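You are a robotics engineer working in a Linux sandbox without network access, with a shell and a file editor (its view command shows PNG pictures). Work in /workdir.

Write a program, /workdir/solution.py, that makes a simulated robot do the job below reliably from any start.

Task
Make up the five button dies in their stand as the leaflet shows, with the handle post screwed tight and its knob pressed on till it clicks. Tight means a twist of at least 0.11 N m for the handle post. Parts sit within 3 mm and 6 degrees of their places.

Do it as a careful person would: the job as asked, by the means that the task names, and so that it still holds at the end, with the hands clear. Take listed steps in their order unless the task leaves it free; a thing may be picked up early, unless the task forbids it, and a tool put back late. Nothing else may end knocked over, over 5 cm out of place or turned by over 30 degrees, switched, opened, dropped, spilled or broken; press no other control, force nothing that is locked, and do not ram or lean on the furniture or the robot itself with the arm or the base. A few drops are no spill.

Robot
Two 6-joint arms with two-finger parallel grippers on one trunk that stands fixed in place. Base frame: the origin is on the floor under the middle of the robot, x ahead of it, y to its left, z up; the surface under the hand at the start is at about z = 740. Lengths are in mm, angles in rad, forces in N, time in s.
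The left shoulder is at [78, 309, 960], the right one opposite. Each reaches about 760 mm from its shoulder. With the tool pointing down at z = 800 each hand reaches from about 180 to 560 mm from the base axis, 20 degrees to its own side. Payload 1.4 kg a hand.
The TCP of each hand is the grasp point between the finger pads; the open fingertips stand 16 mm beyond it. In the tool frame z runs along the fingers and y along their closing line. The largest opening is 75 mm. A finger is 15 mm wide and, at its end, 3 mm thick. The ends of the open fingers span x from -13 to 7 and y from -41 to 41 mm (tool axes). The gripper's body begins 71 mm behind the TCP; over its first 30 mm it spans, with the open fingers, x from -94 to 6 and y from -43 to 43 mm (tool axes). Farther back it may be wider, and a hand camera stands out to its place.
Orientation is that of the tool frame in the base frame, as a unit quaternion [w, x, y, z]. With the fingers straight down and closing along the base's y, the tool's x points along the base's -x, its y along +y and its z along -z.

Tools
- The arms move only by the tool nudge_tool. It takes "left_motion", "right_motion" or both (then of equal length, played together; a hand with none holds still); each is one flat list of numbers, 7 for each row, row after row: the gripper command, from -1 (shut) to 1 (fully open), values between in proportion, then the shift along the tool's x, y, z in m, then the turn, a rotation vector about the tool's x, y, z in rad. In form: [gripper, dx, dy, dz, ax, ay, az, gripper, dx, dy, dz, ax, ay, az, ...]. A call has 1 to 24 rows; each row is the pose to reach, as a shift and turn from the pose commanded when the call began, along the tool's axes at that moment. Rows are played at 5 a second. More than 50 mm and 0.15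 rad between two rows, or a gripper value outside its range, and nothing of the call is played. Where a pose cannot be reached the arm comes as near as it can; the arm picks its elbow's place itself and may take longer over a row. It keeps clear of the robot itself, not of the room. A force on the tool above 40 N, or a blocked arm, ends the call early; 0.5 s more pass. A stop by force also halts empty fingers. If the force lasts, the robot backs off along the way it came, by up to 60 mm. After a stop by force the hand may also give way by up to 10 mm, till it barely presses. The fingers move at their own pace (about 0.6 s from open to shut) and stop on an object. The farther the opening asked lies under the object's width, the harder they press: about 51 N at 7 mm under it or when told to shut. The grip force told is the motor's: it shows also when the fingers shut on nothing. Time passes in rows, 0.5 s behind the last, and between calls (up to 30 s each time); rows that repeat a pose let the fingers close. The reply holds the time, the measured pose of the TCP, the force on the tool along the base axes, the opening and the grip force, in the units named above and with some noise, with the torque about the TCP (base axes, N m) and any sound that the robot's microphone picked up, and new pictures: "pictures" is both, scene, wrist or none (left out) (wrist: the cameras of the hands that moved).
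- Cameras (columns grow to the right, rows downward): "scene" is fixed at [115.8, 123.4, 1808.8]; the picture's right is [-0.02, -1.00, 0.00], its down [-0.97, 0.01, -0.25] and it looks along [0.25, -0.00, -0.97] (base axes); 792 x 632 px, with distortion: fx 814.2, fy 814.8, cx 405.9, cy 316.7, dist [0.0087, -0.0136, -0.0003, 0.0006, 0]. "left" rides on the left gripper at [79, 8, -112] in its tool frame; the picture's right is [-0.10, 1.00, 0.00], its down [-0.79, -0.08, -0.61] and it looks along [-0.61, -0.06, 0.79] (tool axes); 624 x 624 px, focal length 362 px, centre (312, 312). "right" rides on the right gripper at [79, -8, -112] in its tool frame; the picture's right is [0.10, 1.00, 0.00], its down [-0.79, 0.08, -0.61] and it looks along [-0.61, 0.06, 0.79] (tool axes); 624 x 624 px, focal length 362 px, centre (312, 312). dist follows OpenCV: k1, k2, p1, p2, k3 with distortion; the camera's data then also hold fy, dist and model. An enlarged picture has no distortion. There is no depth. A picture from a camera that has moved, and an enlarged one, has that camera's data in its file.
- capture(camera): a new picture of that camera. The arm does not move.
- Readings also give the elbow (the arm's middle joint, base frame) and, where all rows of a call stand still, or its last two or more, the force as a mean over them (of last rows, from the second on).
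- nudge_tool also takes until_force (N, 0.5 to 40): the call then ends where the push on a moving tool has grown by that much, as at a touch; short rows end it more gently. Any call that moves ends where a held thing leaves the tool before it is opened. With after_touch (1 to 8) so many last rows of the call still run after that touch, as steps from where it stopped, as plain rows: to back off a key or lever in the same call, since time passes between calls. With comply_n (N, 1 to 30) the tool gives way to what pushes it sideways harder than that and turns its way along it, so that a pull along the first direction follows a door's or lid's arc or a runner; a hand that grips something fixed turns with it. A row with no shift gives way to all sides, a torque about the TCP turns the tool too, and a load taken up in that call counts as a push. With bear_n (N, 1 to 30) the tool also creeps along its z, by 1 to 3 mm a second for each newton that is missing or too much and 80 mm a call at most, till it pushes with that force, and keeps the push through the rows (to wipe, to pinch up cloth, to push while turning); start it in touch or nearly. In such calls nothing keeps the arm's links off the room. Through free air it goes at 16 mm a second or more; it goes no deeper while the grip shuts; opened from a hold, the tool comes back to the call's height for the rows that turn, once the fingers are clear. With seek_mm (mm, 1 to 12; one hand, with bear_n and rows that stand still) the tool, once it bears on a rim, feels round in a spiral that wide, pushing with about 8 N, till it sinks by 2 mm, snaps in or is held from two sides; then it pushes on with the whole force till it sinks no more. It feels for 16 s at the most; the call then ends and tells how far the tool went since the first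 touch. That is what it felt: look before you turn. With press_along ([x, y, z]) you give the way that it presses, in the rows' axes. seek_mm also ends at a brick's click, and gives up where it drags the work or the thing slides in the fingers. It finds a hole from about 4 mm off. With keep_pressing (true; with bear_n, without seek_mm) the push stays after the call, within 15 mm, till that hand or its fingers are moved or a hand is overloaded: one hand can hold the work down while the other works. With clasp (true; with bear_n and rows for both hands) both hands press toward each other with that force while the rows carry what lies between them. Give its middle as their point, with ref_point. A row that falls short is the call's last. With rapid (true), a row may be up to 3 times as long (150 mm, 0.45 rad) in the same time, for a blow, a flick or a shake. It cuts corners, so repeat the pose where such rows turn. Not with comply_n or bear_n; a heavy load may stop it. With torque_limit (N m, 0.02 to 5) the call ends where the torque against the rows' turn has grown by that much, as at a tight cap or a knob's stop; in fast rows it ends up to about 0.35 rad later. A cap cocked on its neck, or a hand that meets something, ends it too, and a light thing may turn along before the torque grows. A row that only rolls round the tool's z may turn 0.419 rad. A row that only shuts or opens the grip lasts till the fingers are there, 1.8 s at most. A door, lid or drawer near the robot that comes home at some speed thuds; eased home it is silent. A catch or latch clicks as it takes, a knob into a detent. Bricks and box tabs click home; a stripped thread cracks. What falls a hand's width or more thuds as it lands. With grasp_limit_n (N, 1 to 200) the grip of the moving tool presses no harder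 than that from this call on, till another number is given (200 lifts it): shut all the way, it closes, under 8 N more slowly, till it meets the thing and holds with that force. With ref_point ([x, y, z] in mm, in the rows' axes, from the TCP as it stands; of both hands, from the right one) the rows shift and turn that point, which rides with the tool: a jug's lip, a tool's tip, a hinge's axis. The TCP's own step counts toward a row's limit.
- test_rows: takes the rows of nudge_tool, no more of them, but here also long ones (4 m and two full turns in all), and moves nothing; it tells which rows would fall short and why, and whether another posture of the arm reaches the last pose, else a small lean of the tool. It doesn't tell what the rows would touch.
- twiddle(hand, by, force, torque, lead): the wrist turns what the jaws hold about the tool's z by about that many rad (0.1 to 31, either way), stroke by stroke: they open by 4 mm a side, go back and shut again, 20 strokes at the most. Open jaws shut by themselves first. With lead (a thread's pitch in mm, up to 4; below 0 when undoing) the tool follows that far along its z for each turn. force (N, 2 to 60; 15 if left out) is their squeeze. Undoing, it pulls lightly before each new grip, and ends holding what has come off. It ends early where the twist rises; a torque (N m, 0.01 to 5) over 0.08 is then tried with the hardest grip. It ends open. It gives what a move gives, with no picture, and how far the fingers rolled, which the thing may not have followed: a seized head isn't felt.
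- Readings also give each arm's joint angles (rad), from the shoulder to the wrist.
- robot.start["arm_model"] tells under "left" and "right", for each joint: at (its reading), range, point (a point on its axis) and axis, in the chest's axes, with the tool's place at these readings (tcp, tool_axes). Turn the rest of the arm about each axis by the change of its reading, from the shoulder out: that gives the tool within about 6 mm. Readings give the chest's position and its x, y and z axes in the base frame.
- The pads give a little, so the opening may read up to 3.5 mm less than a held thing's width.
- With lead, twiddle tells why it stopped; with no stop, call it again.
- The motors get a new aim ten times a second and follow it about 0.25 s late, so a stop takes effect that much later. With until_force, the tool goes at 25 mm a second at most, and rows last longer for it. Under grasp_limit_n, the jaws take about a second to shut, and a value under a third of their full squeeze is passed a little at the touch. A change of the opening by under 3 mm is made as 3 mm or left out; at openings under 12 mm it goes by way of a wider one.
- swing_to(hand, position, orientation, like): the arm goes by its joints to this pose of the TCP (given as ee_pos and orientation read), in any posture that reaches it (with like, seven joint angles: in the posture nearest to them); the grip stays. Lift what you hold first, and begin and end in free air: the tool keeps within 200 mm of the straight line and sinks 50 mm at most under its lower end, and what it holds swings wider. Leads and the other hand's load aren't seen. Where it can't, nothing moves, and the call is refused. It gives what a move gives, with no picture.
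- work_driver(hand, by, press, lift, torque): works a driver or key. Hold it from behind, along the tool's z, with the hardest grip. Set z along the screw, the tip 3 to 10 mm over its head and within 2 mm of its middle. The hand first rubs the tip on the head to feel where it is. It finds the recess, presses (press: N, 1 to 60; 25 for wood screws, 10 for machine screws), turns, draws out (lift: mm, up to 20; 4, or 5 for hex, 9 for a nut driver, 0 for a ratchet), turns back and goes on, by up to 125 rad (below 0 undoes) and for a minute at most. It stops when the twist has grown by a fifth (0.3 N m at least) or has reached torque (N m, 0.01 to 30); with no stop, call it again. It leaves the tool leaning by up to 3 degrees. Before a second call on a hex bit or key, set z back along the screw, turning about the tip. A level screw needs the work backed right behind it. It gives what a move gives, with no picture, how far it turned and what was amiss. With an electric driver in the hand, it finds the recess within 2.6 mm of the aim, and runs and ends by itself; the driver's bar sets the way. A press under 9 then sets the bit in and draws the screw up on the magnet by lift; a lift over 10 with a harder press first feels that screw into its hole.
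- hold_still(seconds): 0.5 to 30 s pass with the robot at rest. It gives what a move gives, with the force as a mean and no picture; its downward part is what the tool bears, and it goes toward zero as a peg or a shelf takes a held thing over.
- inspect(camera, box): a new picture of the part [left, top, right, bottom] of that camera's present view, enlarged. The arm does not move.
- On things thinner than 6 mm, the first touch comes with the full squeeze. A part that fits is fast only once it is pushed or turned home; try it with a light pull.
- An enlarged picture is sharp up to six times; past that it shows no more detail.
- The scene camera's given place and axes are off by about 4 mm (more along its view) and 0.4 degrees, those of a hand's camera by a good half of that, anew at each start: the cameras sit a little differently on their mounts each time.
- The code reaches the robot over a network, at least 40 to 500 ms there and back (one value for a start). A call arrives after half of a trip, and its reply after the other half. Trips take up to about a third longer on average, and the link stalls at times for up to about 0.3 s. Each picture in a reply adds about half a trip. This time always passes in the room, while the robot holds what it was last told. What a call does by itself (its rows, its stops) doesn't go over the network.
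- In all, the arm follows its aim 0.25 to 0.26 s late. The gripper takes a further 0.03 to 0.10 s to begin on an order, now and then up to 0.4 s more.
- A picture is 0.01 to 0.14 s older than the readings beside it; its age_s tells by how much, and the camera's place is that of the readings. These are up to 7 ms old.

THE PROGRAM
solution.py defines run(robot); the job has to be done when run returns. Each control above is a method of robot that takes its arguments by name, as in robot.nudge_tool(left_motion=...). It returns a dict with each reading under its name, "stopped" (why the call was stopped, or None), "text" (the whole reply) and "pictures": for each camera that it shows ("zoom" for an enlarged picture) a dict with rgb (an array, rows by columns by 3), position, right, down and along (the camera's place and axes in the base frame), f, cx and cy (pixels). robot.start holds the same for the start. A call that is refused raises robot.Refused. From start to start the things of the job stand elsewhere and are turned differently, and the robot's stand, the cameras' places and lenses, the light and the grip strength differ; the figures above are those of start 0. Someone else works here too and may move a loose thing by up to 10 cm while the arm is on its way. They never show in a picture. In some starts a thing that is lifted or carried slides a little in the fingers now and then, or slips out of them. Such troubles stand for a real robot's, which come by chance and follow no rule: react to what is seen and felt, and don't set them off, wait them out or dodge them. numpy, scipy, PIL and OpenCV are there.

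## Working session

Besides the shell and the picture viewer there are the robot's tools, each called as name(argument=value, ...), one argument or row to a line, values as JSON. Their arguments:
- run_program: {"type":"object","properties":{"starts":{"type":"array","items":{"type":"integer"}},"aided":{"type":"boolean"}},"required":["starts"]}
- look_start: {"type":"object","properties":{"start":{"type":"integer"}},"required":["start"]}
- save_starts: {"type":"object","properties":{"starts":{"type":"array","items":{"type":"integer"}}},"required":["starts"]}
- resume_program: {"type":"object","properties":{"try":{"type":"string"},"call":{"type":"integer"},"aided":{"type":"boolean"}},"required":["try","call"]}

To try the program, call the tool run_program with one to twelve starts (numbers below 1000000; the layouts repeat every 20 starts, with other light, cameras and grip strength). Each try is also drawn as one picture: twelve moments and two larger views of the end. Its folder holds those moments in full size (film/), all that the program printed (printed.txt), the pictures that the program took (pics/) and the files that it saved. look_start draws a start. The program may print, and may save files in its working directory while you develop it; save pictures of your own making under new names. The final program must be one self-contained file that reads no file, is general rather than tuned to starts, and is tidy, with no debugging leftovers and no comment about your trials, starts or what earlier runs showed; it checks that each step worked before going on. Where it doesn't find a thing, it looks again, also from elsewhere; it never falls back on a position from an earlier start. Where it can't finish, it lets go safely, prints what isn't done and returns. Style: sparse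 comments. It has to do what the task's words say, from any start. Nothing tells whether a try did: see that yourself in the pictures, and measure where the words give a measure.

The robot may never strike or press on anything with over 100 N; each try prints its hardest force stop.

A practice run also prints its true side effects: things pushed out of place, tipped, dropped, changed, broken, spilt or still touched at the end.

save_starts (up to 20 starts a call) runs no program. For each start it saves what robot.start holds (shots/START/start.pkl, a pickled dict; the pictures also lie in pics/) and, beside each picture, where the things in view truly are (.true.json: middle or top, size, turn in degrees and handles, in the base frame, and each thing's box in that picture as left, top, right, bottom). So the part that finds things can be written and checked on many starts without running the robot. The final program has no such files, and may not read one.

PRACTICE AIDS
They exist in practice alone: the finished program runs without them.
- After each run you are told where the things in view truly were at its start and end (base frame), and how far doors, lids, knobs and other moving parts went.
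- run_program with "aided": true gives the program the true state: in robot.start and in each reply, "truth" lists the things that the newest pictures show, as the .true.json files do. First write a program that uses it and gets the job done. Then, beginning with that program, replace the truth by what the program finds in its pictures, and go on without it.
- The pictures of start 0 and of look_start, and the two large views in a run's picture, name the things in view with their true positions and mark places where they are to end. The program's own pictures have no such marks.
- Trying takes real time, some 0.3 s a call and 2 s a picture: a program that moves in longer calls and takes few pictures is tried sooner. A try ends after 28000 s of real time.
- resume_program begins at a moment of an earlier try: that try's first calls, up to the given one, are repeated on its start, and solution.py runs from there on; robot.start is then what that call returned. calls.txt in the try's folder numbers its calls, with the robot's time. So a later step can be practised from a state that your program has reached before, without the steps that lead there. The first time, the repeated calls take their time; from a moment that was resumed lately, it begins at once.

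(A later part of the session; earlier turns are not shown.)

```bash
cd /workdir && cat src/e_arm.py src/f_plan.py
```

```text
def tool_axes(yaw, pitch):
    """Fingers down, leaning by `pitch` toward the heading `yaw`."""
    return rot(yaw * UP) @ rot([0, -pitch, 0]) @ np.diag([-1.0, 1, -1])


def heading(R):
    return np.arctan2(-R[..., 0, 1], R[..., 1, 1])


def finger_points(gap, points=FINGER):
    return [(points + (0, gap / 2, 0)) * (1, side, 1) for side in (1, -1)]


class Arm(Body):
    """One arm. Its pose is the hand's true one: the reading plus an error that depends on the joints."""
    JOINTS = [0, 1, 3, 4, 5, 6]
    DRIFT = sigmas(1.3, 1.3, 0.35, 0.35)
    PLAY = np.array([3.0, 1.5, 1.5, 1.5, 3.0, 3.0]) * 1e-3
    LAG = np.array([0, 0, -2.5])

    def __init__(self, robot, belief, side):
        self.robot, self.belief, self.side, self.parent = robot, belief, side, None
        start, model = robot.start, robot.start["arm_model"][side]
        chest = Pose(start["chest position"], np.transpose(start["chest axes"]))
        self.at, self.limits, points, axes = (np.array(model[k])[self.JOINTS] for k in ("at", "range", "point", "axis"))
        self.points, self.axes = chest(points), unit(axes @ chest.R.T)
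        self.rest = chest @ Pose(model["tcp"], Rotation.from_matrix(np.transpose(model["tool_axes"])).as_matrix())
        self.block = belief.grow(54)
        belief.fade(self.block, 0, np.r_[np.full(6, 0.025), sigmas(4, 5, 1.3, 1.3),
                                         np.tile(sigmas(3, 3, 0.7, 0.7), 6), self.DRIFT])
        self.q, self.held, self.opening = self.at, None, 75.0
        self.take(start)
        self.command, self.in_step = self.reading, True
        self.tone = np.array([-0.15, -0.16, 5.05])
        self.camera = Body(belief)
        self.camera.put(self.reading.inv() @ Picture(start["pictures"][side]).pose, np.zeros(6), self)
        self.fingers = Thing(belief, "fingers", [Wire(path) for path in finger_points(self.gap)], 50)
        self.fingers.put(Pose(), sigmas(2, 2.3, 0.2, 0.2), self)
        self.fingers.behind_fingers = False

    def take(self, reply):
        """Takes in the readings; the farther the joints went, the less is known of their error."""
        w, x, y, z = reply[self.side + "_orientation"]
        self.reading = Pose(reply[self.side + "_ee_pos"], Rotation.from_quat([x, y, z, w]).as_matrix())
        self.gap, self.stopped = reply[self.side + "_finger_gap"], reply["stopped"]
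        self.force, self.torque = np.array(reply[self.side + "_wrist_force"]), np.array(reply[self.side + "_torque"])
        q = np.array(reply[self.side + "_joint angles"])[self.JOINTS]
        change, self.q = np.abs(q - self.q), q
        self.basis = self.error_basis(q[None])[0]
        keep, drift = np.exp(-norm(change) / 0.7), self.block[-6:]
        self.belief.fade(drift, keep, self.DRIFT * np.sqrt(1.02 - keep ** 2))
        play = self.basis[:, :6] * np.minimum(self.PLAY, change / 2)
        self.belief.P[np.ix_(drift, drift)] += play @ play.T
        return reply

    def chain(self, q):
        """Tool positions, tool axes, Jacobians and joint origins for rows of joint angles."""
        R, t, origins, axes = np.eye(3)[None], np.zeros((len(q), 3)), [], []
        for angle, point, axis in zip((q - self.at).T, self.points, self.axes):
            origins.append(R @ point + t)
            R = R @ Rotation.from_rotvec(np.outer(angle, axis)).as_matrix()
            axes.append(R @ axis)
            t = origins[-1] - R @ point
        p = R @ self.rest.p + t
        return p, R @ self.rest.R, np.stack([np.c_[np.cross(a, p - o), a] for a, o in zip(axes, origins)], -1), origins

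    def error_basis(self, q):
        same = np.tile(np.eye(6), (len(q), 1, 1))
        linear = [same * d[:, None, None] for d in (q - self.at).T]
        return np.concatenate([self.chain(q)[2], same] + linear + [same], 2)

    def pose(self):
        return self.reading.moved(self.basis @ self.belief.x[self.block])

    def motion(self, point):
        M = np.zeros((6, len(self.belief.x)))
        M[:, self.block] = carry(point - self.pose().p) @ self.basis
        return M

    def tool(self):
        return self.fingers.pose()

    def azimuth(self, p):
        return np.arctan2(p[..., 1] - self.points[0, 1], p[..., 0] - self.points[0, 0])

    def radius(self, p):
        return norm(p[..., :2] - self.points[0, :2])

    def solve(self, goals):
        """Joint angles for true tool poses, and how much room (rad) they leave; below 0 is out of reach."""
        hands = [goal @ self.fingers.local().inv() for goal in goals]
        p, R = np.array([h.p for h in hands]), np.array([h.R for h in hands])
        q = np.tile([0, 0.5, 1.7, 0.9, np.pi / 2, 0], (len(p), 1))
        q[:, 0] = self.azimuth(p) * self.axes[0, 2]
        q[:, 5] = wrap(heading(R) - self.azimuth(p)) * np.sign(self.axes[5, 2])
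        for _ in range(14):
            at, axes, J, origins = self.chain(q)
            error = self.error_basis(q) @ self.belief.x[self.block]
            turn = Rotation.from_rotvec(-error[:, 3:]) * Rotation.from_matrix(R @ axes.transpose(0, 2, 1))
            miss = np.c_[p - error[:, :3] - at, 200 * turn.as_rotvec()]
            J[:, 3:] *= 200
            step = (J.transpose(0, 2, 1) @ np.linalg.solve(J @ J.transpose(0, 2, 1) + 30 * np.eye(6), miss[..., None]))[..., 0]
            q += step / np.maximum(1, np.abs(step).max(1) / 0.4)[:, None]
        upper, fore = unit(origins[2] - origins[1]), unit(origins[3] - origins[2])
        bend = np.arcsin(np.clip((np.cross(upper, fore) * unit(J[:, 3:, 2])).sum(1), -1, 1))
        bend = np.where((upper * fore).sum(1) > 0, np.abs(bend), 1.5)
        room = np.minimum(np.minimum(q - self.limits[:, 0], self.limits[:, 1] - q).min(1), (bend - 0.35) / 2)
        return q, np.where(norm(miss) < 1, room, -1)

    def reading_for(self, goal, q=None):
        """What the arm would read with the tool truly at `goal`, near the joint angles q."""
        basis = self.basis if q is None else self.error_basis(q[None])[0]
        return (goal @ self.fingers.local().inv()).moved(-basis @ self.belief.x[self.block])

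    def nudge(self, commands, **options):
        grip, back = float(np.clip(self.opening / 37.5 - 1, -1, 1)), self.command.inv()
        rows = [[grip, *step.p / 1000, *rotvec(step.R)] for step in (back @ pose for pose in commands)]
        reply = self.take(self.robot.nudge_tool(**{self.side + "_motion": np.ravel(rows).tolist()}, **options))
        self.command = commands[-1]
        if self.stopped or options.keys() & {"bear_n", "comply_n"}:
            self.command, self.in_step = self.reading, False
        return reply

    def play(self, commands, **options):
        """Runs through commanded poses, one to a row; False if the robot stopped short."""
        return not any(self.nudge(commands[i:i + 24], **options)["stopped"] for i in range(0, len(commands), 24))

    def line(self, start, end, step, turn=0.12):
        d = end.minus(start)
        count = int(max(norm(d[:3]) / step, norm(d[3:]) / turn)) + 1
        return [start.moved(d * (i + 1) / count) for i in range(count)]

    def ease(self, *goals, step=1.5, **options):
        """Goes on slowly through true poses, keeping the lag that the joints have taken up."""
        lag = self.command.minus(self.reading)
        targets = [self.command] + [self.reading_for(goal).moved(lag) for goal in goals]
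        step = max(step, sum(norm(a.p - b.p) for a, b in zip(targets, targets[1:])) / (24 - len(goals)))
        return self.play(sum((self.line(a, b, step, 0.03) for a, b in zip(targets, targets[1:])), []), **options)

    def shift(self, d, step=8.0, **options):
        return self.play(self.line(self.command, self.command.moved(np.asarray(d, float)), step), **options)

    def grip(self, opening):
        self.opening = opening
        self.play([self.command] * 3)

    def slant(self, point):
        """The way from which places are approached, so that the shoulder's play is always taken up alike."""
        return UP + polar(0.25, self.azimuth(point) + np.pi / 2)

    def picture(self, data=None):
        picture = Picture(data or self.nudge([self.command], pictures="wrist")["pictures"][self.side])
        self.tone = picture.balance(self.tone)
        picture.pose = self.camera.pose()
        tool = self.tool()
        for finger in finger_points(self.gap, np.r_[FINGER, FINGER_ROOT]):
            cv2.fillConvexPoly(picture.blocked, cv2.convexHull(np.int32(picture.project(tool(finger)))), 1)
        body = grid([9, -90], [-75, 75], [-58, -125])
        cv2.fillConvexPoly(picture.blocked, cv2.convexHull(np.int32(picture.project(tool(body)))), 2)
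        picture.blocked = cv2.dilate(picture.blocked, np.ones((7, 7), np.uint8))
        return picture

    def cloud(self, gap):
        """Points on the hand in the tool frame, and the least room that each needs."""
        outline = np.r_[FINGER_ROOT[1:2], FINGER, FINGER_ROOT[2:]]
        fingers = [Wire(path).lines(None, 8)[0] for path in finger_points(gap, outline)]
        backs = [Wire(path).lines(None, 10)[0] for path in finger_points(gap, np.array([(-15, 5, 4), (-70, 25, -62)]))]
        half = max(45, gap / 2 + 25)
        body = grid(np.linspace(-94, 9, 8), np.linspace(-half, half, 8), [-65])
        camera = self.camera.local()(grid([-20, 0, 20], [-20, 0, 20], [-30, 6]))
        upper = [grid([-94, 9], [-45, 0, 45], [-100]), ring(85, -165, 10) - (44, 0, 0)]
        points = np.concatenate(fingers + backs + [body, camera] + upper)
        return points, np.clip((14 - points[:, 2]) / 12, 0, 4)


class Planner:
    """Chooses how the hand stands at each place and how it gets there."""
    YAWS = np.arange(0, 360, 15) * DEG
    PITCHES = np.array([-10, 0, 10, 20, 30]) * DEG
    FINGERTIP = np.array([0.5, 0, 16])

    def __init__(self, world):
        self.world = world

    def clearance(self, points, ignore=()):
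        """Distance of each point from the robot's platform, the table and all that stands on it."""
        flat = points.reshape(-1, 3)
        room = np.minimum(flat[:, 2] - TABLE - 2, outside(flat[:, 0] - 158, np.abs(flat[:, 1]) - 445, flat[:, 2] - 905))
        for thing in self.world.things:
            if thing.placed and thing not in ignore:
                near = norm(flat - thing.pose()(thing.middle)) < 1.4 * thing.radius + 30
                room[near] = np.minimum(room[near], thing.distance(flat[near]))
        return room.reshape(points.shape[:-1])

    def grasp(self, part, pitch):
        """The tool's pose in the part's frame."""
        return Pose(part.hold * UP, tool_axes(0, pitch)) @ Pose(-self.FINGERTIP)

    def costs(self, arm, part, place, grasp, yaws=YAWS):
        """How good each heading is for holding the part at this place; infinite where it won't do."""
        tools = [place @ Pose(R=rot(yaw * UP)) @ grasp for yaw in yaws]
        q, room = arm.solve(tools + [tool.raised(60) for tool in tools])
        room = room.reshape(2, -1).min(0)
        costs = np.where(room > 0.08, 0.25 / np.maximum(room, 0.08) + 0.4 * q[:len(yaws), 5] ** 2, np.inf)
        cloud, need = arm.cloud(min(part.width + 12, 75))
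        for i in np.flatnonzero(np.isfinite(costs)):
            eye = tools[i](arm.camera.local().p)
            rim = place(part.depth * UP) + unit((eye - place.p) * (1, 1, 0)) * (part.shape.radius + 6)
            points = np.r_[tools[i](cloud), rim + np.outer(np.linspace(0.05, 0.8, 12), eye - rim)]
            free = self.clearance(points, [part])
            spare = free[:len(cloud)] - need
            body = spare[cloud[:, 2] < 8].min()
            costs[i] += 6 * np.exp(-body / 4) + 1.0 * (free[len(cloud):].min() < 0) if spare.min() > 0 and body > 1 else np.inf
        return costs

    def stroke(self, arm, part, place, grasp):
        """The headings between which the hand can turn the part clockwise in one go."""
        yaws = arm.azimuth(place.p) + span(1.8, 0.15)
        free = np.isfinite(self.costs(arm, part, place, grasp, yaws))
        longest = max(np.split(np.arange(len(yaws)), np.flatnonzero(np.diff(free)) + 1), key=lambda run: free[run].sum())
        return yaws[longest[-1]], yaws[longest[0]]

    def pitch_costs(self, arm, part, place):
        if arm.radius(place.p) > 640:
            return np.full(len(self.PITCHES), np.inf)
        best = [self.costs(arm, part, place, self.grasp(part, pitch)).min() for pitch in self.PITCHES]
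        return best + (np.abs(self.PITCHES) / 0.1 if part.kind == "post" else ((self.PITCHES - 0.12) / 0.3) ** 2)

    def free_spots(self, part):
        """Level places between and in the trays where the part can stand with room for the fingers."""
        world = self.world
        corners = [t.pose()(t.shapes[0].path) for t in world.trays if t.placed] + [world.stand.pose()(ring(130, 0))]
        hull = cv2.convexHull(np.float32(np.concatenate(corners)[:, :2]))
        spots = grid(np.arange(*world.AREA[0], 15), np.arange(*world.AREA[1], 15), [0])
        spots = spots[[cv2.pointPolygonTest(hull, tuple(p), True) > 35 for p in spots[:, :2]]]
        spots[:, 2] = world.floor(spots)
        room = np.min([t.distance(spots + 5 * UP) + (8 if t in world.trays else 0)
                       for t in world.things if t.placed and t is not part], 0) - part.shape.radius
        return spots[room > 17], room[room > 17]

    def route(self, arms, part, seat):
        """The arm and pitch that take the part next, and the spot to set it down on if not its seat."""
        picks = [self.pitch_costs(arm, part, part.pose()) for arm in arms]
        seats = [self.pitch_costs(arm, part, seat) for arm in arms]
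        options = [((pick + put).min(), arm, (pick + put).argmin(), None) for arm, pick, put in zip(arms, picks, seats)]
        if min(option[0] for option in options) > 5:
            spots, room = self.free_spots(part)
            giver, taker = np.argmin([c.min() for c in picks]), np.argmin([c.min() for c in seats])
            worth = (np.abs(arms[giver].radius(spots) - 330) ** 2 + np.abs(arms[taker].radius(spots) - 330) ** 2) / 1e4
            worth += np.maximum(30 - room, 0) / 8 + np.maximum(270 - spots[:, 0], 0) / 25
            for _ in range(5 if len(spots) else 0):
                spot = Pose(spots[worth.argmin()])
                worth[norm(spots - spot.p) < 40] += 100
                first = picks[giver] + self.pitch_costs(arms[giver], part, spot)
                second = self.pitch_costs(arms[taker], part, spot) + seats[taker]
                options.append((0.3 * first.min() + second.min() + 2.5, arms[giver], first.argmin(), spot))
        cost, arm, pitch, spot = min(options, key=lambda option: option[0])
        note("route", part.name, arm.side, round(cost, 1), self.PITCHES[pitch] / DEG, spot and spot.p, np.array([o[0] for o in options]))  # dbg
        if not np.isfinite(cost):
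            raise Unfinished(f"no hand can bring the {part.name} to its place")
        return arm, self.PITCHES[pitch], spot

    def path(self, arm, goal, last=14.0):
        """Commands that rise, cross no higher than needed and come down to `last` mm short of the goal."""
        start, near = arm.tool(), goal.moved(last * arm.slant(goal.p))
        (q,), (room,) = arm.solve([near])
        if room < 0:
            raise Mishap("a pose is out of reach")
        count = int(max(norm(near.p - start.p) / 16, np.abs(q - arm.q).max() / 0.07)) + 2
        t = np.linspace(0, 1, count)[:, None]
        joints = arm.q + t * (q - arm.q)
        errors = arm.error_basis(joints) @ arm.belief.x[arm.block]
        tools = [Pose(p, R).moved(e) @ arm.fingers.local() for p, R, e in zip(*arm.chain(joints)[:2], errors)]
        ends = (1 - t) * start.minus(tools[0]) + t * near.minus(tools[-1])
        tools = [tool.moved(d) for tool, d in zip(tools, ends)]
        cloud = arm.cloud(max(arm.gap, arm.opening))[0]
        if arm.held:
            body = [ring(arm.held.shape.radius, z, 10) for z in (0, arm.held.shape.height / 2)]
            cloud = np.r_[cloud, (start.inv() @ arm.held.pose())(np.concatenate(body))]
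        heights, ignore = np.array([tool.p[2] for tool in tools]), [t for t in self.world.parts if t.parent is arm]
        points = np.array([tool(cloud) for tool in tools])
        crossing = norm((near.p - start.p)[:2]) > 25
        lifts = np.maximum(TABLE + 58 - points[..., 2].min(1), 0) * crossing
        margin = 14 if crossing or abs(q[5] - arm.q[5]) > 0.2 else 1
        todo = np.arange(count)
        while len(todo) and lifts.max() < 220:
            todo = todo[self.clearance(points[todo] + lifts[todo, None, None] * UP, ignore).min(1) < margin]
            lifts[todo] += 7
        need = np.pad(heights + lifts, 2, "edge")
        need = np.max([need[i:i + count] for i in range(5)], 0)
        need = np.minimum(np.maximum.accumulate(need), np.maximum.accumulate(need[::-1])[::-1])
        way = [arm.reading_for(tool.raised(z - tool.p[2]), at) for tool, z, at in zip(tools, need, joints)]
        way[0] = way[0].raised(4 * crossing)
        rows = arm.line(arm.command, way[0], 12) + way[:1]
        for pose in way[1:] + way[-1:]:
            rows += arm.line(rows[-1], pose, 30)
        rows += arm.line(rows[-1], arm.reading_for(near, q).moved(arm.LAG), 12)
        return rows, arm.reading_for(goal, q).moved(arm.LAG)
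```

```bash
cd /workdir && cat src/g_job.py src/z_debug.py build.py
```

```text
class Job:
    def __init__(self, robot):
        self.robot, self.world = robot, World()
        self.stand, self.planner = self.world.stand, Planner(self.world)
        self.arms = [Arm(robot, self.world.belief, side) for side in ("left", "right")]
        self.scene, self.scene_tone = Body(self.world.belief), self.arms[0].tone
        self.scene.put(Picture(robot.start["pictures"]["scene"]).pose, sigmas(3, 6, 0.3, 0.3))
        self.done = []

    def missing(self, things=None):
        return [thing for thing in things or self.world.things if not thing.known]

    def overview(self, data=None):
        picture = Picture(data or self.robot.capture(camera="scene")["pictures"]["scene"])
        self.scene_tone, picture.pose = picture.balance(self.scene_tone), self.scene.pose()
        found = self.world.search(picture, self.missing(self.world.furniture))
        views = self.world.align(picture, self.scene, found, together=False)
        show("scene", picture, views)  # dbg

    def look(self, arm, wanted=(), picture=None):
        """Corrects the belief by a picture, and searches it for wanted things that are not in their places."""
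        world, picture = self.world, picture or arm.picture()
        for part in world.parts:
            if part.parent is None:
                part.loosen(sigmas(0.1, 0, 0, 0))
        before = arm.tool()  # dbg
        things = [t for t, _ in world.poses() if t is not world.leaflet and (t.behind_fingers or t is arm.held)]
        views = world.align(picture, arm.camera, things)
        for view in views:
            if view.share > 0.5 and view.scale > 0.9 and view.thing.parent is None and view.match() < world.SEEN:
                view.thing.known = False
                note("lost", view.thing.name, view.match())  # dbg
        found = world.search(picture, self.missing(wanted)) if wanted else []
        views = [v for v in views if v.thing.known] + world.align(picture, arm.camera, found, together=False)
        for thing in found:
            thing.loosen(sigmas(1.5, 0, 0, 0))
        show(arm.side, picture, views, arm.tool().minus(before), found)  # dbg
        return {view.thing: view.match() for view in views}

    def travel(self, arm, goal):
        for other in self.arms:
            if other is not arm and min(norm((other.tool().p - p)[:2]) for p in (goal.p, arm.tool().p)) < 330:
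                self.park(other)
        self.go(arm, goal)

    def go(self, arm, goal):
        rows, end = self.planner.path(arm, goal)
        if not (arm.play(rows) and arm.play(arm.line(arm.command, end, 1.6), until_force=25)):
            raise Mishap(f"the {arm.side} arm was stopped: {arm.stopped}")
        note("went", arm.side, len(rows), "lag", arm.command.minus(arm.reading)[:3], "off", arm.tool().minus(goal)[:3])  # dbg
        if not arm.in_step or norm(arm.command.p - arm.reading.p) > 9:
            arm.command, arm.in_step = arm.reading.moved(arm.LAG), True

    def park(self, arm):
        turn = np.copysign(40 * DEG, arm.points[0, 1])
        goal = Pose(arm.points[0] * (1, 1, 0) + polar(290, turn, TABLE + 200), tool_axes(turn, 0))
        if norm(goal.p - arm.tool().p) > 40:
            self.go(arm, goal)

    def view_from_above(self, point, wanted, height=165):
        arm = min(self.arms, key=lambda a: a.radius(point))
        turn, r = arm.azimuth(point), arm.radius(point)
        spot = arm.points[0] * (1, 1, 0) + polar(np.clip(r, 230, 410), turn, TABLE + height)
        goal = Pose(spot, tool_axes(turn, np.clip((r - 380) / 400, 0, 0.4)))
        while self.planner.clearance(goal(arm.cloud(75)[0])).min() < 20 and goal.p[2] < TABLE + 280:
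            goal = goal.raised(15)
        if arm.solve([goal.raised(15)])[1][0] > 0.03:
            self.travel(arm, goal)
            return self.look(arm, wanted)

    def find(self, things):
        """Looks from one place after another until these things are known."""
        world = self.world
        sweep = [np.array([x, y, TABLE]) for x in (380, 250, 500) for y in (100, 260, -80, 440, -260, 600, -420)]
        for lap in range(2):
            spots = [t.pose().p for t in self.missing(things) if t.placed]
            spots += [t.pose()([x, 0, 0]) for x in (-55, 70) for t in world.trays if t.known]
            for spot in spots + sweep:
                if not self.missing(things):
                    return
                self.view_from_above(spot, self.missing(), 165 - 40 * lap)
        if self.missing(things):
            raise Unfinished("not found: " + ", ".join(t.name for t in self.missing(things)))

    def survey(self):
        pictures = self.robot.start["pictures"]
        self.overview(pictures["scene"])
        for arm in self.arms:
            picture = arm.picture(pictures[arm.side])
            picture.blocked[:] = 0
            views = self.world.align(picture, arm.camera, [arm.fingers], together=False)
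            show("fingers", picture, views, arm.fingers.local().minus(Pose()))  # dbg
        if self.missing(self.world.furniture):
            for arm in self.arms:
                self.park(arm)
            self.overview()
        for thing in self.world.trays + [self.stand]:
            for x in (-55, 70) if thing is not self.stand else (0,):
                if thing.known:
                    self.view_from_above(thing.pose()([x, 0, 0]), self.world.things)
        self.find(self.world.things)

    def seat(self, part, height=0.0):
        return Pose(self.stand.pose()(part.seat + height * UP))

    def pick(self, arm, part, pitch):
        grasp = self.planner.grasp(part, pitch)
        arm.opening = min(part.width + 18, 75)
        for _ in range(4):
            costs = self.planner.costs(arm, part, part.pose(), grasp)
            if not np.isfinite(costs.min()):
                raise Mishap(f"no room to grasp the {part.name}")
            goal = part.pose() @ Pose(R=rot(self.planner.YAWS[costs.argmin()] * UP)) @ grasp
            rise = part.shape.height - part.hold + 14
            self.travel(arm, goal.raised(rise - 10).moved(10 * arm.slant(goal.p)))
            planned = part.pose()
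            seen = self.look(arm, [part])
            if not part.known or seen.get(part, 0) < self.world.SEEN:
                part.known = False
                raise Mishap(f"the {part.name} is not where it was")
            goal = goal.moved(part.pose().p - planned.p)
            if norm((goal.p - arm.tool().p)[:2]) < 12:
                break
        else:
            raise Mishap(f"the hand did not get over the {part.name}")
        if not arm.ease(goal.raised(rise - 12), goal, step=2.5, until_force=20):
            arm.shift(rise * UP)
            raise Mishap(f"the fingers met something at the {part.name}")
        note("at grasp off", arm.tool().minus(goal)[:3], "lag", arm.command.minus(arm.reading)[:3])  # dbg
        self.take_hold(arm, part)

    def in_hand(self, arm):
        """The tool's pose in the held part's frame, turned to heading 0."""
        grasp = arm.held.pose().inv() @ arm.tool()
        return Pose(R=rot(-heading(grasp.R) * UP)) @ grasp

    def aim(self, arm, place, yaw):
        return Pose(place.p, rot(yaw * UP)) @ self.in_hand(arm)

    def check_hold(self, arm):
        part = arm.held
        if arm.gap < part.width - 6:
            part.put(Pose(part.pose().p * (1, 1, 0) + TABLE * UP), sigmas(50, 1, 1, 0))
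            arm.held, part.known, part.behind_fingers = None, False, True
            raise Mishap(f"the {part.name} slipped out of the fingers")

    def bring(self, arm, place, height):
        """Carries the held part to `height` over a place and looks; returns the hand's heading."""
        part = arm.held
        for _ in range(4):
            planned = place()
            costs = self.planner.costs(arm, part, planned, self.in_hand(arm))
            if not np.isfinite(costs.min()):
                raise Mishap(f"no room to put the {part.name}")
            yaw = self.planner.YAWS[costs.argmin()]
            try:
                self.travel(arm, self.aim(arm, planned.raised(height).moved(10 * arm.slant(planned.p)), yaw))
            finally:
                self.check_hold(arm)
            self.look(arm, [self.stand])
            note("in hand", (arm.tool().inv() @ part.pose())(part.hold * UP), (arm.tool().inv() @ part.pose()).R[:, 2])  # dbg
            if norm((place().p - part.pose().p)[:2]) < 12:
                return yaw
        raise Mishap(f"the {part.name} did not get over its place")

    def let_go(self, arm, part):
        part.attach(None)
        arm.grip(min(part.width + 12, 75))
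        arm.held, part.behind_fingers = None, True
        arm.shift((part.shape.height - part.hold + 16) * UP)

    def set_down(self, arm, spot):
        part = arm.held
        yaw = self.bring(arm, lambda: spot, 6)
        arm.ease(self.aim(arm, spot.raised(3), yaw), self.aim(arm, spot.raised(-3), yaw), until_force=20)
        note("set down", part.pose().p - spot.p, arm.force)  # dbg
        self.let_go(arm, part)
        part.put(Pose(part.pose().p * (1, 1, 0) + spot.p[2] * UP), sigmas(2.5, 0.15, 0.2, 0))

    def enter(self, arm):
        """Brings the held part's foot into what guides it; returns the hand's heading."""
        part = arm.held
        yaw = self.bring(arm, lambda: self.seat(part), part.depth + 2)
        slant = arm.slant(part.pose().p)
        for attempt in range(8):
            arm.ease(self.aim(arm, self.seat(part, part.depth + 2), yaw))
            note("above", part.pose().p - self.seat(part, part.depth).p)  # dbg
            self.look(arm)
            off = part.pose().p - self.seat(part, part.depth).p
            note("above seen", off, part.pose().tilt() / DEG)  # dbg
            if norm(off[:2]) < 0.9 or attempt % 3 == 2:
                arm.shift(-(off[2] + 7) * UP, 1.5, until_force=25)
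                note("pushed", part.pose().p - self.seat(part, part.depth).p, arm.force)  # dbg
                if part.pose().p[2] < self.seat(part, part.depth - 3).p[2] or part.kind == "post":
                    return yaw
                self.look(arm)
                note("blocked", part.pose().p - self.seat(part, part.depth).p)  # dbg
            hover = self.aim(arm, self.seat(part, part.depth + 2), yaw).moved(10 * slant)
            self.go(arm, hover)
            self.check_hold(arm)
            self.look(arm)
        raise Mishap(f"the {part.name} does not go in")

    def seated(self, arm, part):
        part.put(Pose(part.seat), sigmas(0.5, 4, 3, 0), self.stand)
        seen = self.look(arm, [self.stand])
        pose = part.local()
        note("seated?", part.name, pose.p - part.seat, pose.tilt() / DEG, seen.get(part))  # dbg
        if seen.get(part, 0) > self.world.SEEN and norm(pose.p - part.seat) < 2 and pose.tilt() < 4 * DEG:
            part.put(Pose(np.r_[pose.p[:2], part.seat[2]]), sigmas(0.25, 0.15, 0.4, 0), self.stand)
            return True
        return False

    def drop_in(self, arm):
        part = arm.held
        self.enter(arm)
        arm.shift((self.seat(part).p[2] - part.pose().p[2] - 3) * UP, 2.0, until_force=25)
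        note("home", part.pose().p - self.seat(part).p, arm.force)  # dbg
        self.let_go(arm, part)

    def take_hold(self, arm, part):
        """Shuts the fingers on a part that stands between them and sees how it sits."""
        arm.grip(0)
        note("gap", arm.gap, part.width)  # dbg
        if not -4.5 < arm.gap - part.width < 1.5:
            arm.grip(min(part.width + 18, 75))
            arm.shift((part.shape.height - part.hold + 14) * UP)
            raise Mishap(f"the fingers missed the {part.name}")
        arm.held, part.behind_fingers = part, False
        if part.parent is None:
            part.loosen(sigmas(1.2, 0.2, 1.5, 0))
        self.look(arm)
        part.attach(arm)
        part.loosen(sigmas(0.15, 0.15, 0.4, 0.4))
        note("in hand", (arm.tool().inv() @ part.pose())(part.hold * UP), (arm.tool().inv() @ part.pose()).R[:, 2])  # dbg

    def swivel(self, arm, grasp, foot, yaw, press=0.0, step=0.13, **options):
        """Turns the hand to a heading about the upright axis through `foot`."""
        middle = arm.azimuth(foot.p)
        first = middle + wrap(heading(arm.tool().R) - middle)
        yaws = np.linspace(first, yaw, int(abs(yaw - first) / step) + 2)[1:]
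        goals = [Pose(foot.p, rot(a * UP)) @ grasp for a in yaws]
        rows = [arm.command]
        for goal, q in zip(goals, arm.solve(goals)[0]):
            rows += arm.line(rows[-1], arm.reading_for(goal, q).moved(arm.LAG - press * UP), 30, 0.145)
        return arm.play(rows[1:], **options)

    def tight(self, arm, post):
        """Twists in small steps; True once the wrist bears well over the twist asked for."""
        grasp, foot, yaw = self.in_hand(arm), post.pose(), heading(arm.tool().R)
        yaw = arm.azimuth(foot.p) + wrap(yaw - arm.azimuth(foot.p))
        for i in range(1, 15):
            self.swivel(arm, grasp, foot, yaw - 0.03 * i, 2.0)
            arm.play([arm.command] * 3)
            note("twist", arm.torque, arm.command.minus(arm.reading)[5] * 100)  # dbg
            if arm.torque[2] > TWIST + 0.16:
                return True
        return False

    def screw(self, arm):
        post, stand = arm.held, self.stand
        self.enter(arm)
        arm.shift(-5 * UP, 1.5)
        grasp = self.planner.grasp(post, 0)
        for stroke in range(16):
            foot = self.seat(post, stand.pose().inv()(post.pose().p)[2] - post.seat[2])
            first, last = self.planner.stroke(arm, post, foot, grasp)
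            if not arm.held:
                self.swivel(arm, grasp, foot, first)
                self.take_hold(arm, post)
            stopped = not self.swivel(arm, self.in_hand(arm), foot, last, 3.0, torque_limit=0.22)
            post.attach(stand)
            post.loosen(sigmas(0.5, 1.5, 1, 0))
            stand.loosen(sigmas(1.5, 0, 0, 2))
            self.look(arm)
            height = post.local().p[2] - post.seat[2]
            note("stroke", stroke, first, last, stopped, post.local().p - post.seat, post.local().tilt() / DEG, arm.torque)  # dbg
            if stopped and height < 1.2 and self.tight(arm, post):
                return self.let_go(arm, post)
            arm.grip(post.width + 20)
            arm.held, post.behind_fingers = None, True
        raise Unfinished("the post does not come tight")

    def fit(self, part):
        for _ in range(8):
            arm = None
            try:
                self.find([self.stand, part])
                arm, pitch, spot = self.planner.route(self.arms, part, self.seat(part))
                self.pick(arm, part, pitch)
                if spot:
                    self.set_down(arm, spot)
                    continue
                self.screw(arm) if part.kind == "post" else self.drop_in(arm)
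                if self.seated(arm, part):
                    return
                raise Unfinished("not seated")
            except Mishap as mishap:
                print(mishap)
                if arm and arm.held:
                    raise Unfinished("still held")
        raise Unfinished(f"the {part.name} could not be fitted")

    def work(self):
        if not self.stand.placed:
            self.survey()
        for part in self.world.parts:
            if part not in self.done:
                checkpoint(self, part.name)  # dbg
                if part.kind == "knob": raise Unfinished("knob")  # dbg
                self.fit(part)
                self.done.append(part)
        for arm in self.arms:
            self.park(arm)


def run(robot):
    job = Job(robot)
    try:
        job.work()
    except Unfinished as reason:
        print("Not finished:", reason)
import pickle as _pk, time as _tm, traceback as _tb, io as _io, os as _os, sys as _sys
np.set_printoptions(suppress=True, linewidth=220, precision=2)
_S = dict(n=0, log=[], out=None, t0=_tm.time(), t=0.0, truth={})
def note(*a):
    s = '%4d ' % _S['n'] + ' '.join('%.2f' % x if isinstance(x, float) else str(x) for x in a)
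    if _S['out'] is None: _S['out'] = open('notes.txt', 'w')
    _S['out'].write(s + '\n'); _S['out'].flush()
_print = print
def print(*a): note('PRINT', *a); _print(_S['n'], *a)
def _short(t): return t.kind[0] + str(list(DIES).index(t.colour)) if getattr(t, 'colour', '') else t.name
def show(tag, picture, views, d=None, found=()):
    note('look', tag, ' '.join('%s%s:%.0f' % ('+' if v.thing in found else '', _short(v.thing), 100 * v.match()) + ('/%.1f' % v.share if v.share < .6 else '') for v in views), *(() if d is None else (d[:3].round(1), (d[3:] / DEG).round(1))))
    im = cv2.resize(picture.rgb[:, :, ::-1].astype(np.uint8), None, fx=2, fy=2, interpolation=cv2.INTER_CUBIC)
    for v in views:
        for u in v.uv: cv2.circle(im, tuple(np.rint((u * 2 + .5) * 16).astype(int)), 20, (255, 0, 255) if v.thing.behind_fingers else (255, 255, 0), -1, cv2.LINE_AA, 4)
    cv2.imwrite('o%04d_%s.jpg' % (_S['n'], tag), im, [cv2.IMWRITE_JPEG_QUALITY, 85])
    _S['log'].append(('look', _S['n'], tag, (picture.pose.p, picture.pose.R), [(v.thing.name, v.pose.p, v.pose.R, v.match(), v.share) for v in views]))
class _P(_pk.Pickler):
    def persistent_id(self, o):
        if isinstance(o, _Robot): return 'robot'
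        if isinstance(o, type) and globals().get(o.__name__) is o and o.__module__ == Job.__module__: return o.__name__
class _U(_pk.Unpickler):
    def persistent_load(self, k): return _S['robot'] if k == 'robot' else globals()[k]
def checkpoint(job, tag):
    note('=====', tag, 'sim %.0f real %.0f cpu %.0f' % (_S['t'], _tm.time() - _S['t0'], _tm.process_time()))
    job.world.last = None
    with open('cp%04d.pkl' % _S['n'], 'wb') as f: _P(f).dump(job)
    _dump()
def _dump(): _pk.dump(_S['log'], open('log.pkl', 'wb'))
class _Robot:
    def __init__(self, r): self.r, self.start, self.Refused = r, r.start, r.Refused
    def __getattr__(self, k):
        f = getattr(self.r, k)
        def call(**a):
            try: r = f(**a)
            except self.Refused as e: note('REFUSED', k, e); raise
            finally: _S['n'] += 1
            _S['t'] = r.get('time_s', _S['t'])
            c = {x: y for x, y in r.items() if x != 'pictures'}; c['pictures'] = {x: {u: w for u, w in y.items() if u != 'rgb'} for x, y in (r.get('pictures') or {}).items()}
            _S['log'].append(('call', _S['n'], k, a, c))
            extra = [l for l in r['text'].splitlines() if not l.startswith(('left_', 'right_', 'time_s', 'chest', 'left joints', 'right joints'))]
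            if extra and k != 'capture': note('   text', k, ' | '.join(extra)[:400])
            return r
        return call
_run = run
def run(robot):
    _S['robot'] = r = _Robot(robot)
    _pk.dump(dict(robot.start), open('start.pkl', 'wb'))
    try:
        if 'cp' in CONFIG:
            job = _U(open('/workdir/runs/' + CONFIG['cp'], 'rb')).load(); _S['n'] = int(CONFIG['cp'][-8:-4])
            w = job.world
            for t, f in zip(w.things, [make_stand(Belief()), make_leaflet(Belief()), make_tray(Belief()), make_tray(Belief())] + make_parts(Belief())):
                for k, v in f.__dict__.items():
                    if k in ('shapes', 'shape', 'width', 'middle', 'radius', 'swatches', 'slack', 'seat', 'depth', 'hold', 'turns') or not hasattr(t, k): setattr(t, k, v)
            globals()['Job'].__new__ = staticmethod(lambda c, *a: job); Job.__init__ = lambda *a: None
        if 'exp' in CONFIG: exec(open('/workdir/' + CONFIG['exp']).read(), globals()); experiment(Job(r))
        else: _run(r)
    except Exception:
        note(_tb.format_exc()); _print(_tb.format_exc()[-600:])
    note('END sim %.0f real %.0f cpu %.0f rss %d' % (_S['t'], _tm.time() - _S['t0'], _tm.process_time(), __import__('resource').getrusage(0).ru_maxrss / 1024)); _dump()
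import glob,re,sys
def source(debug=True,upto='y'):
    s=''.join(open(f).read() for f in sorted(glob.glob('/workdir/src/[a-%s]_*.py'%upto)))
    if not debug: s=''.join(l for l in s.splitlines(True) if not l.rstrip().endswith('# dbg'))
    return s
if __name__=='__main__':
    final='final' in sys.argv
    s=source(not final)
    if not final: s+='\nCONFIG=%r\n'%dict(a.split('=') for a in sys.argv[1:])+open('/workdir/src/z_debug.py').read()
    open('/workdir/solution.py','w').write(s); compile(s,'solution.py','exec'); print(len(s.splitlines()),'lines')
```

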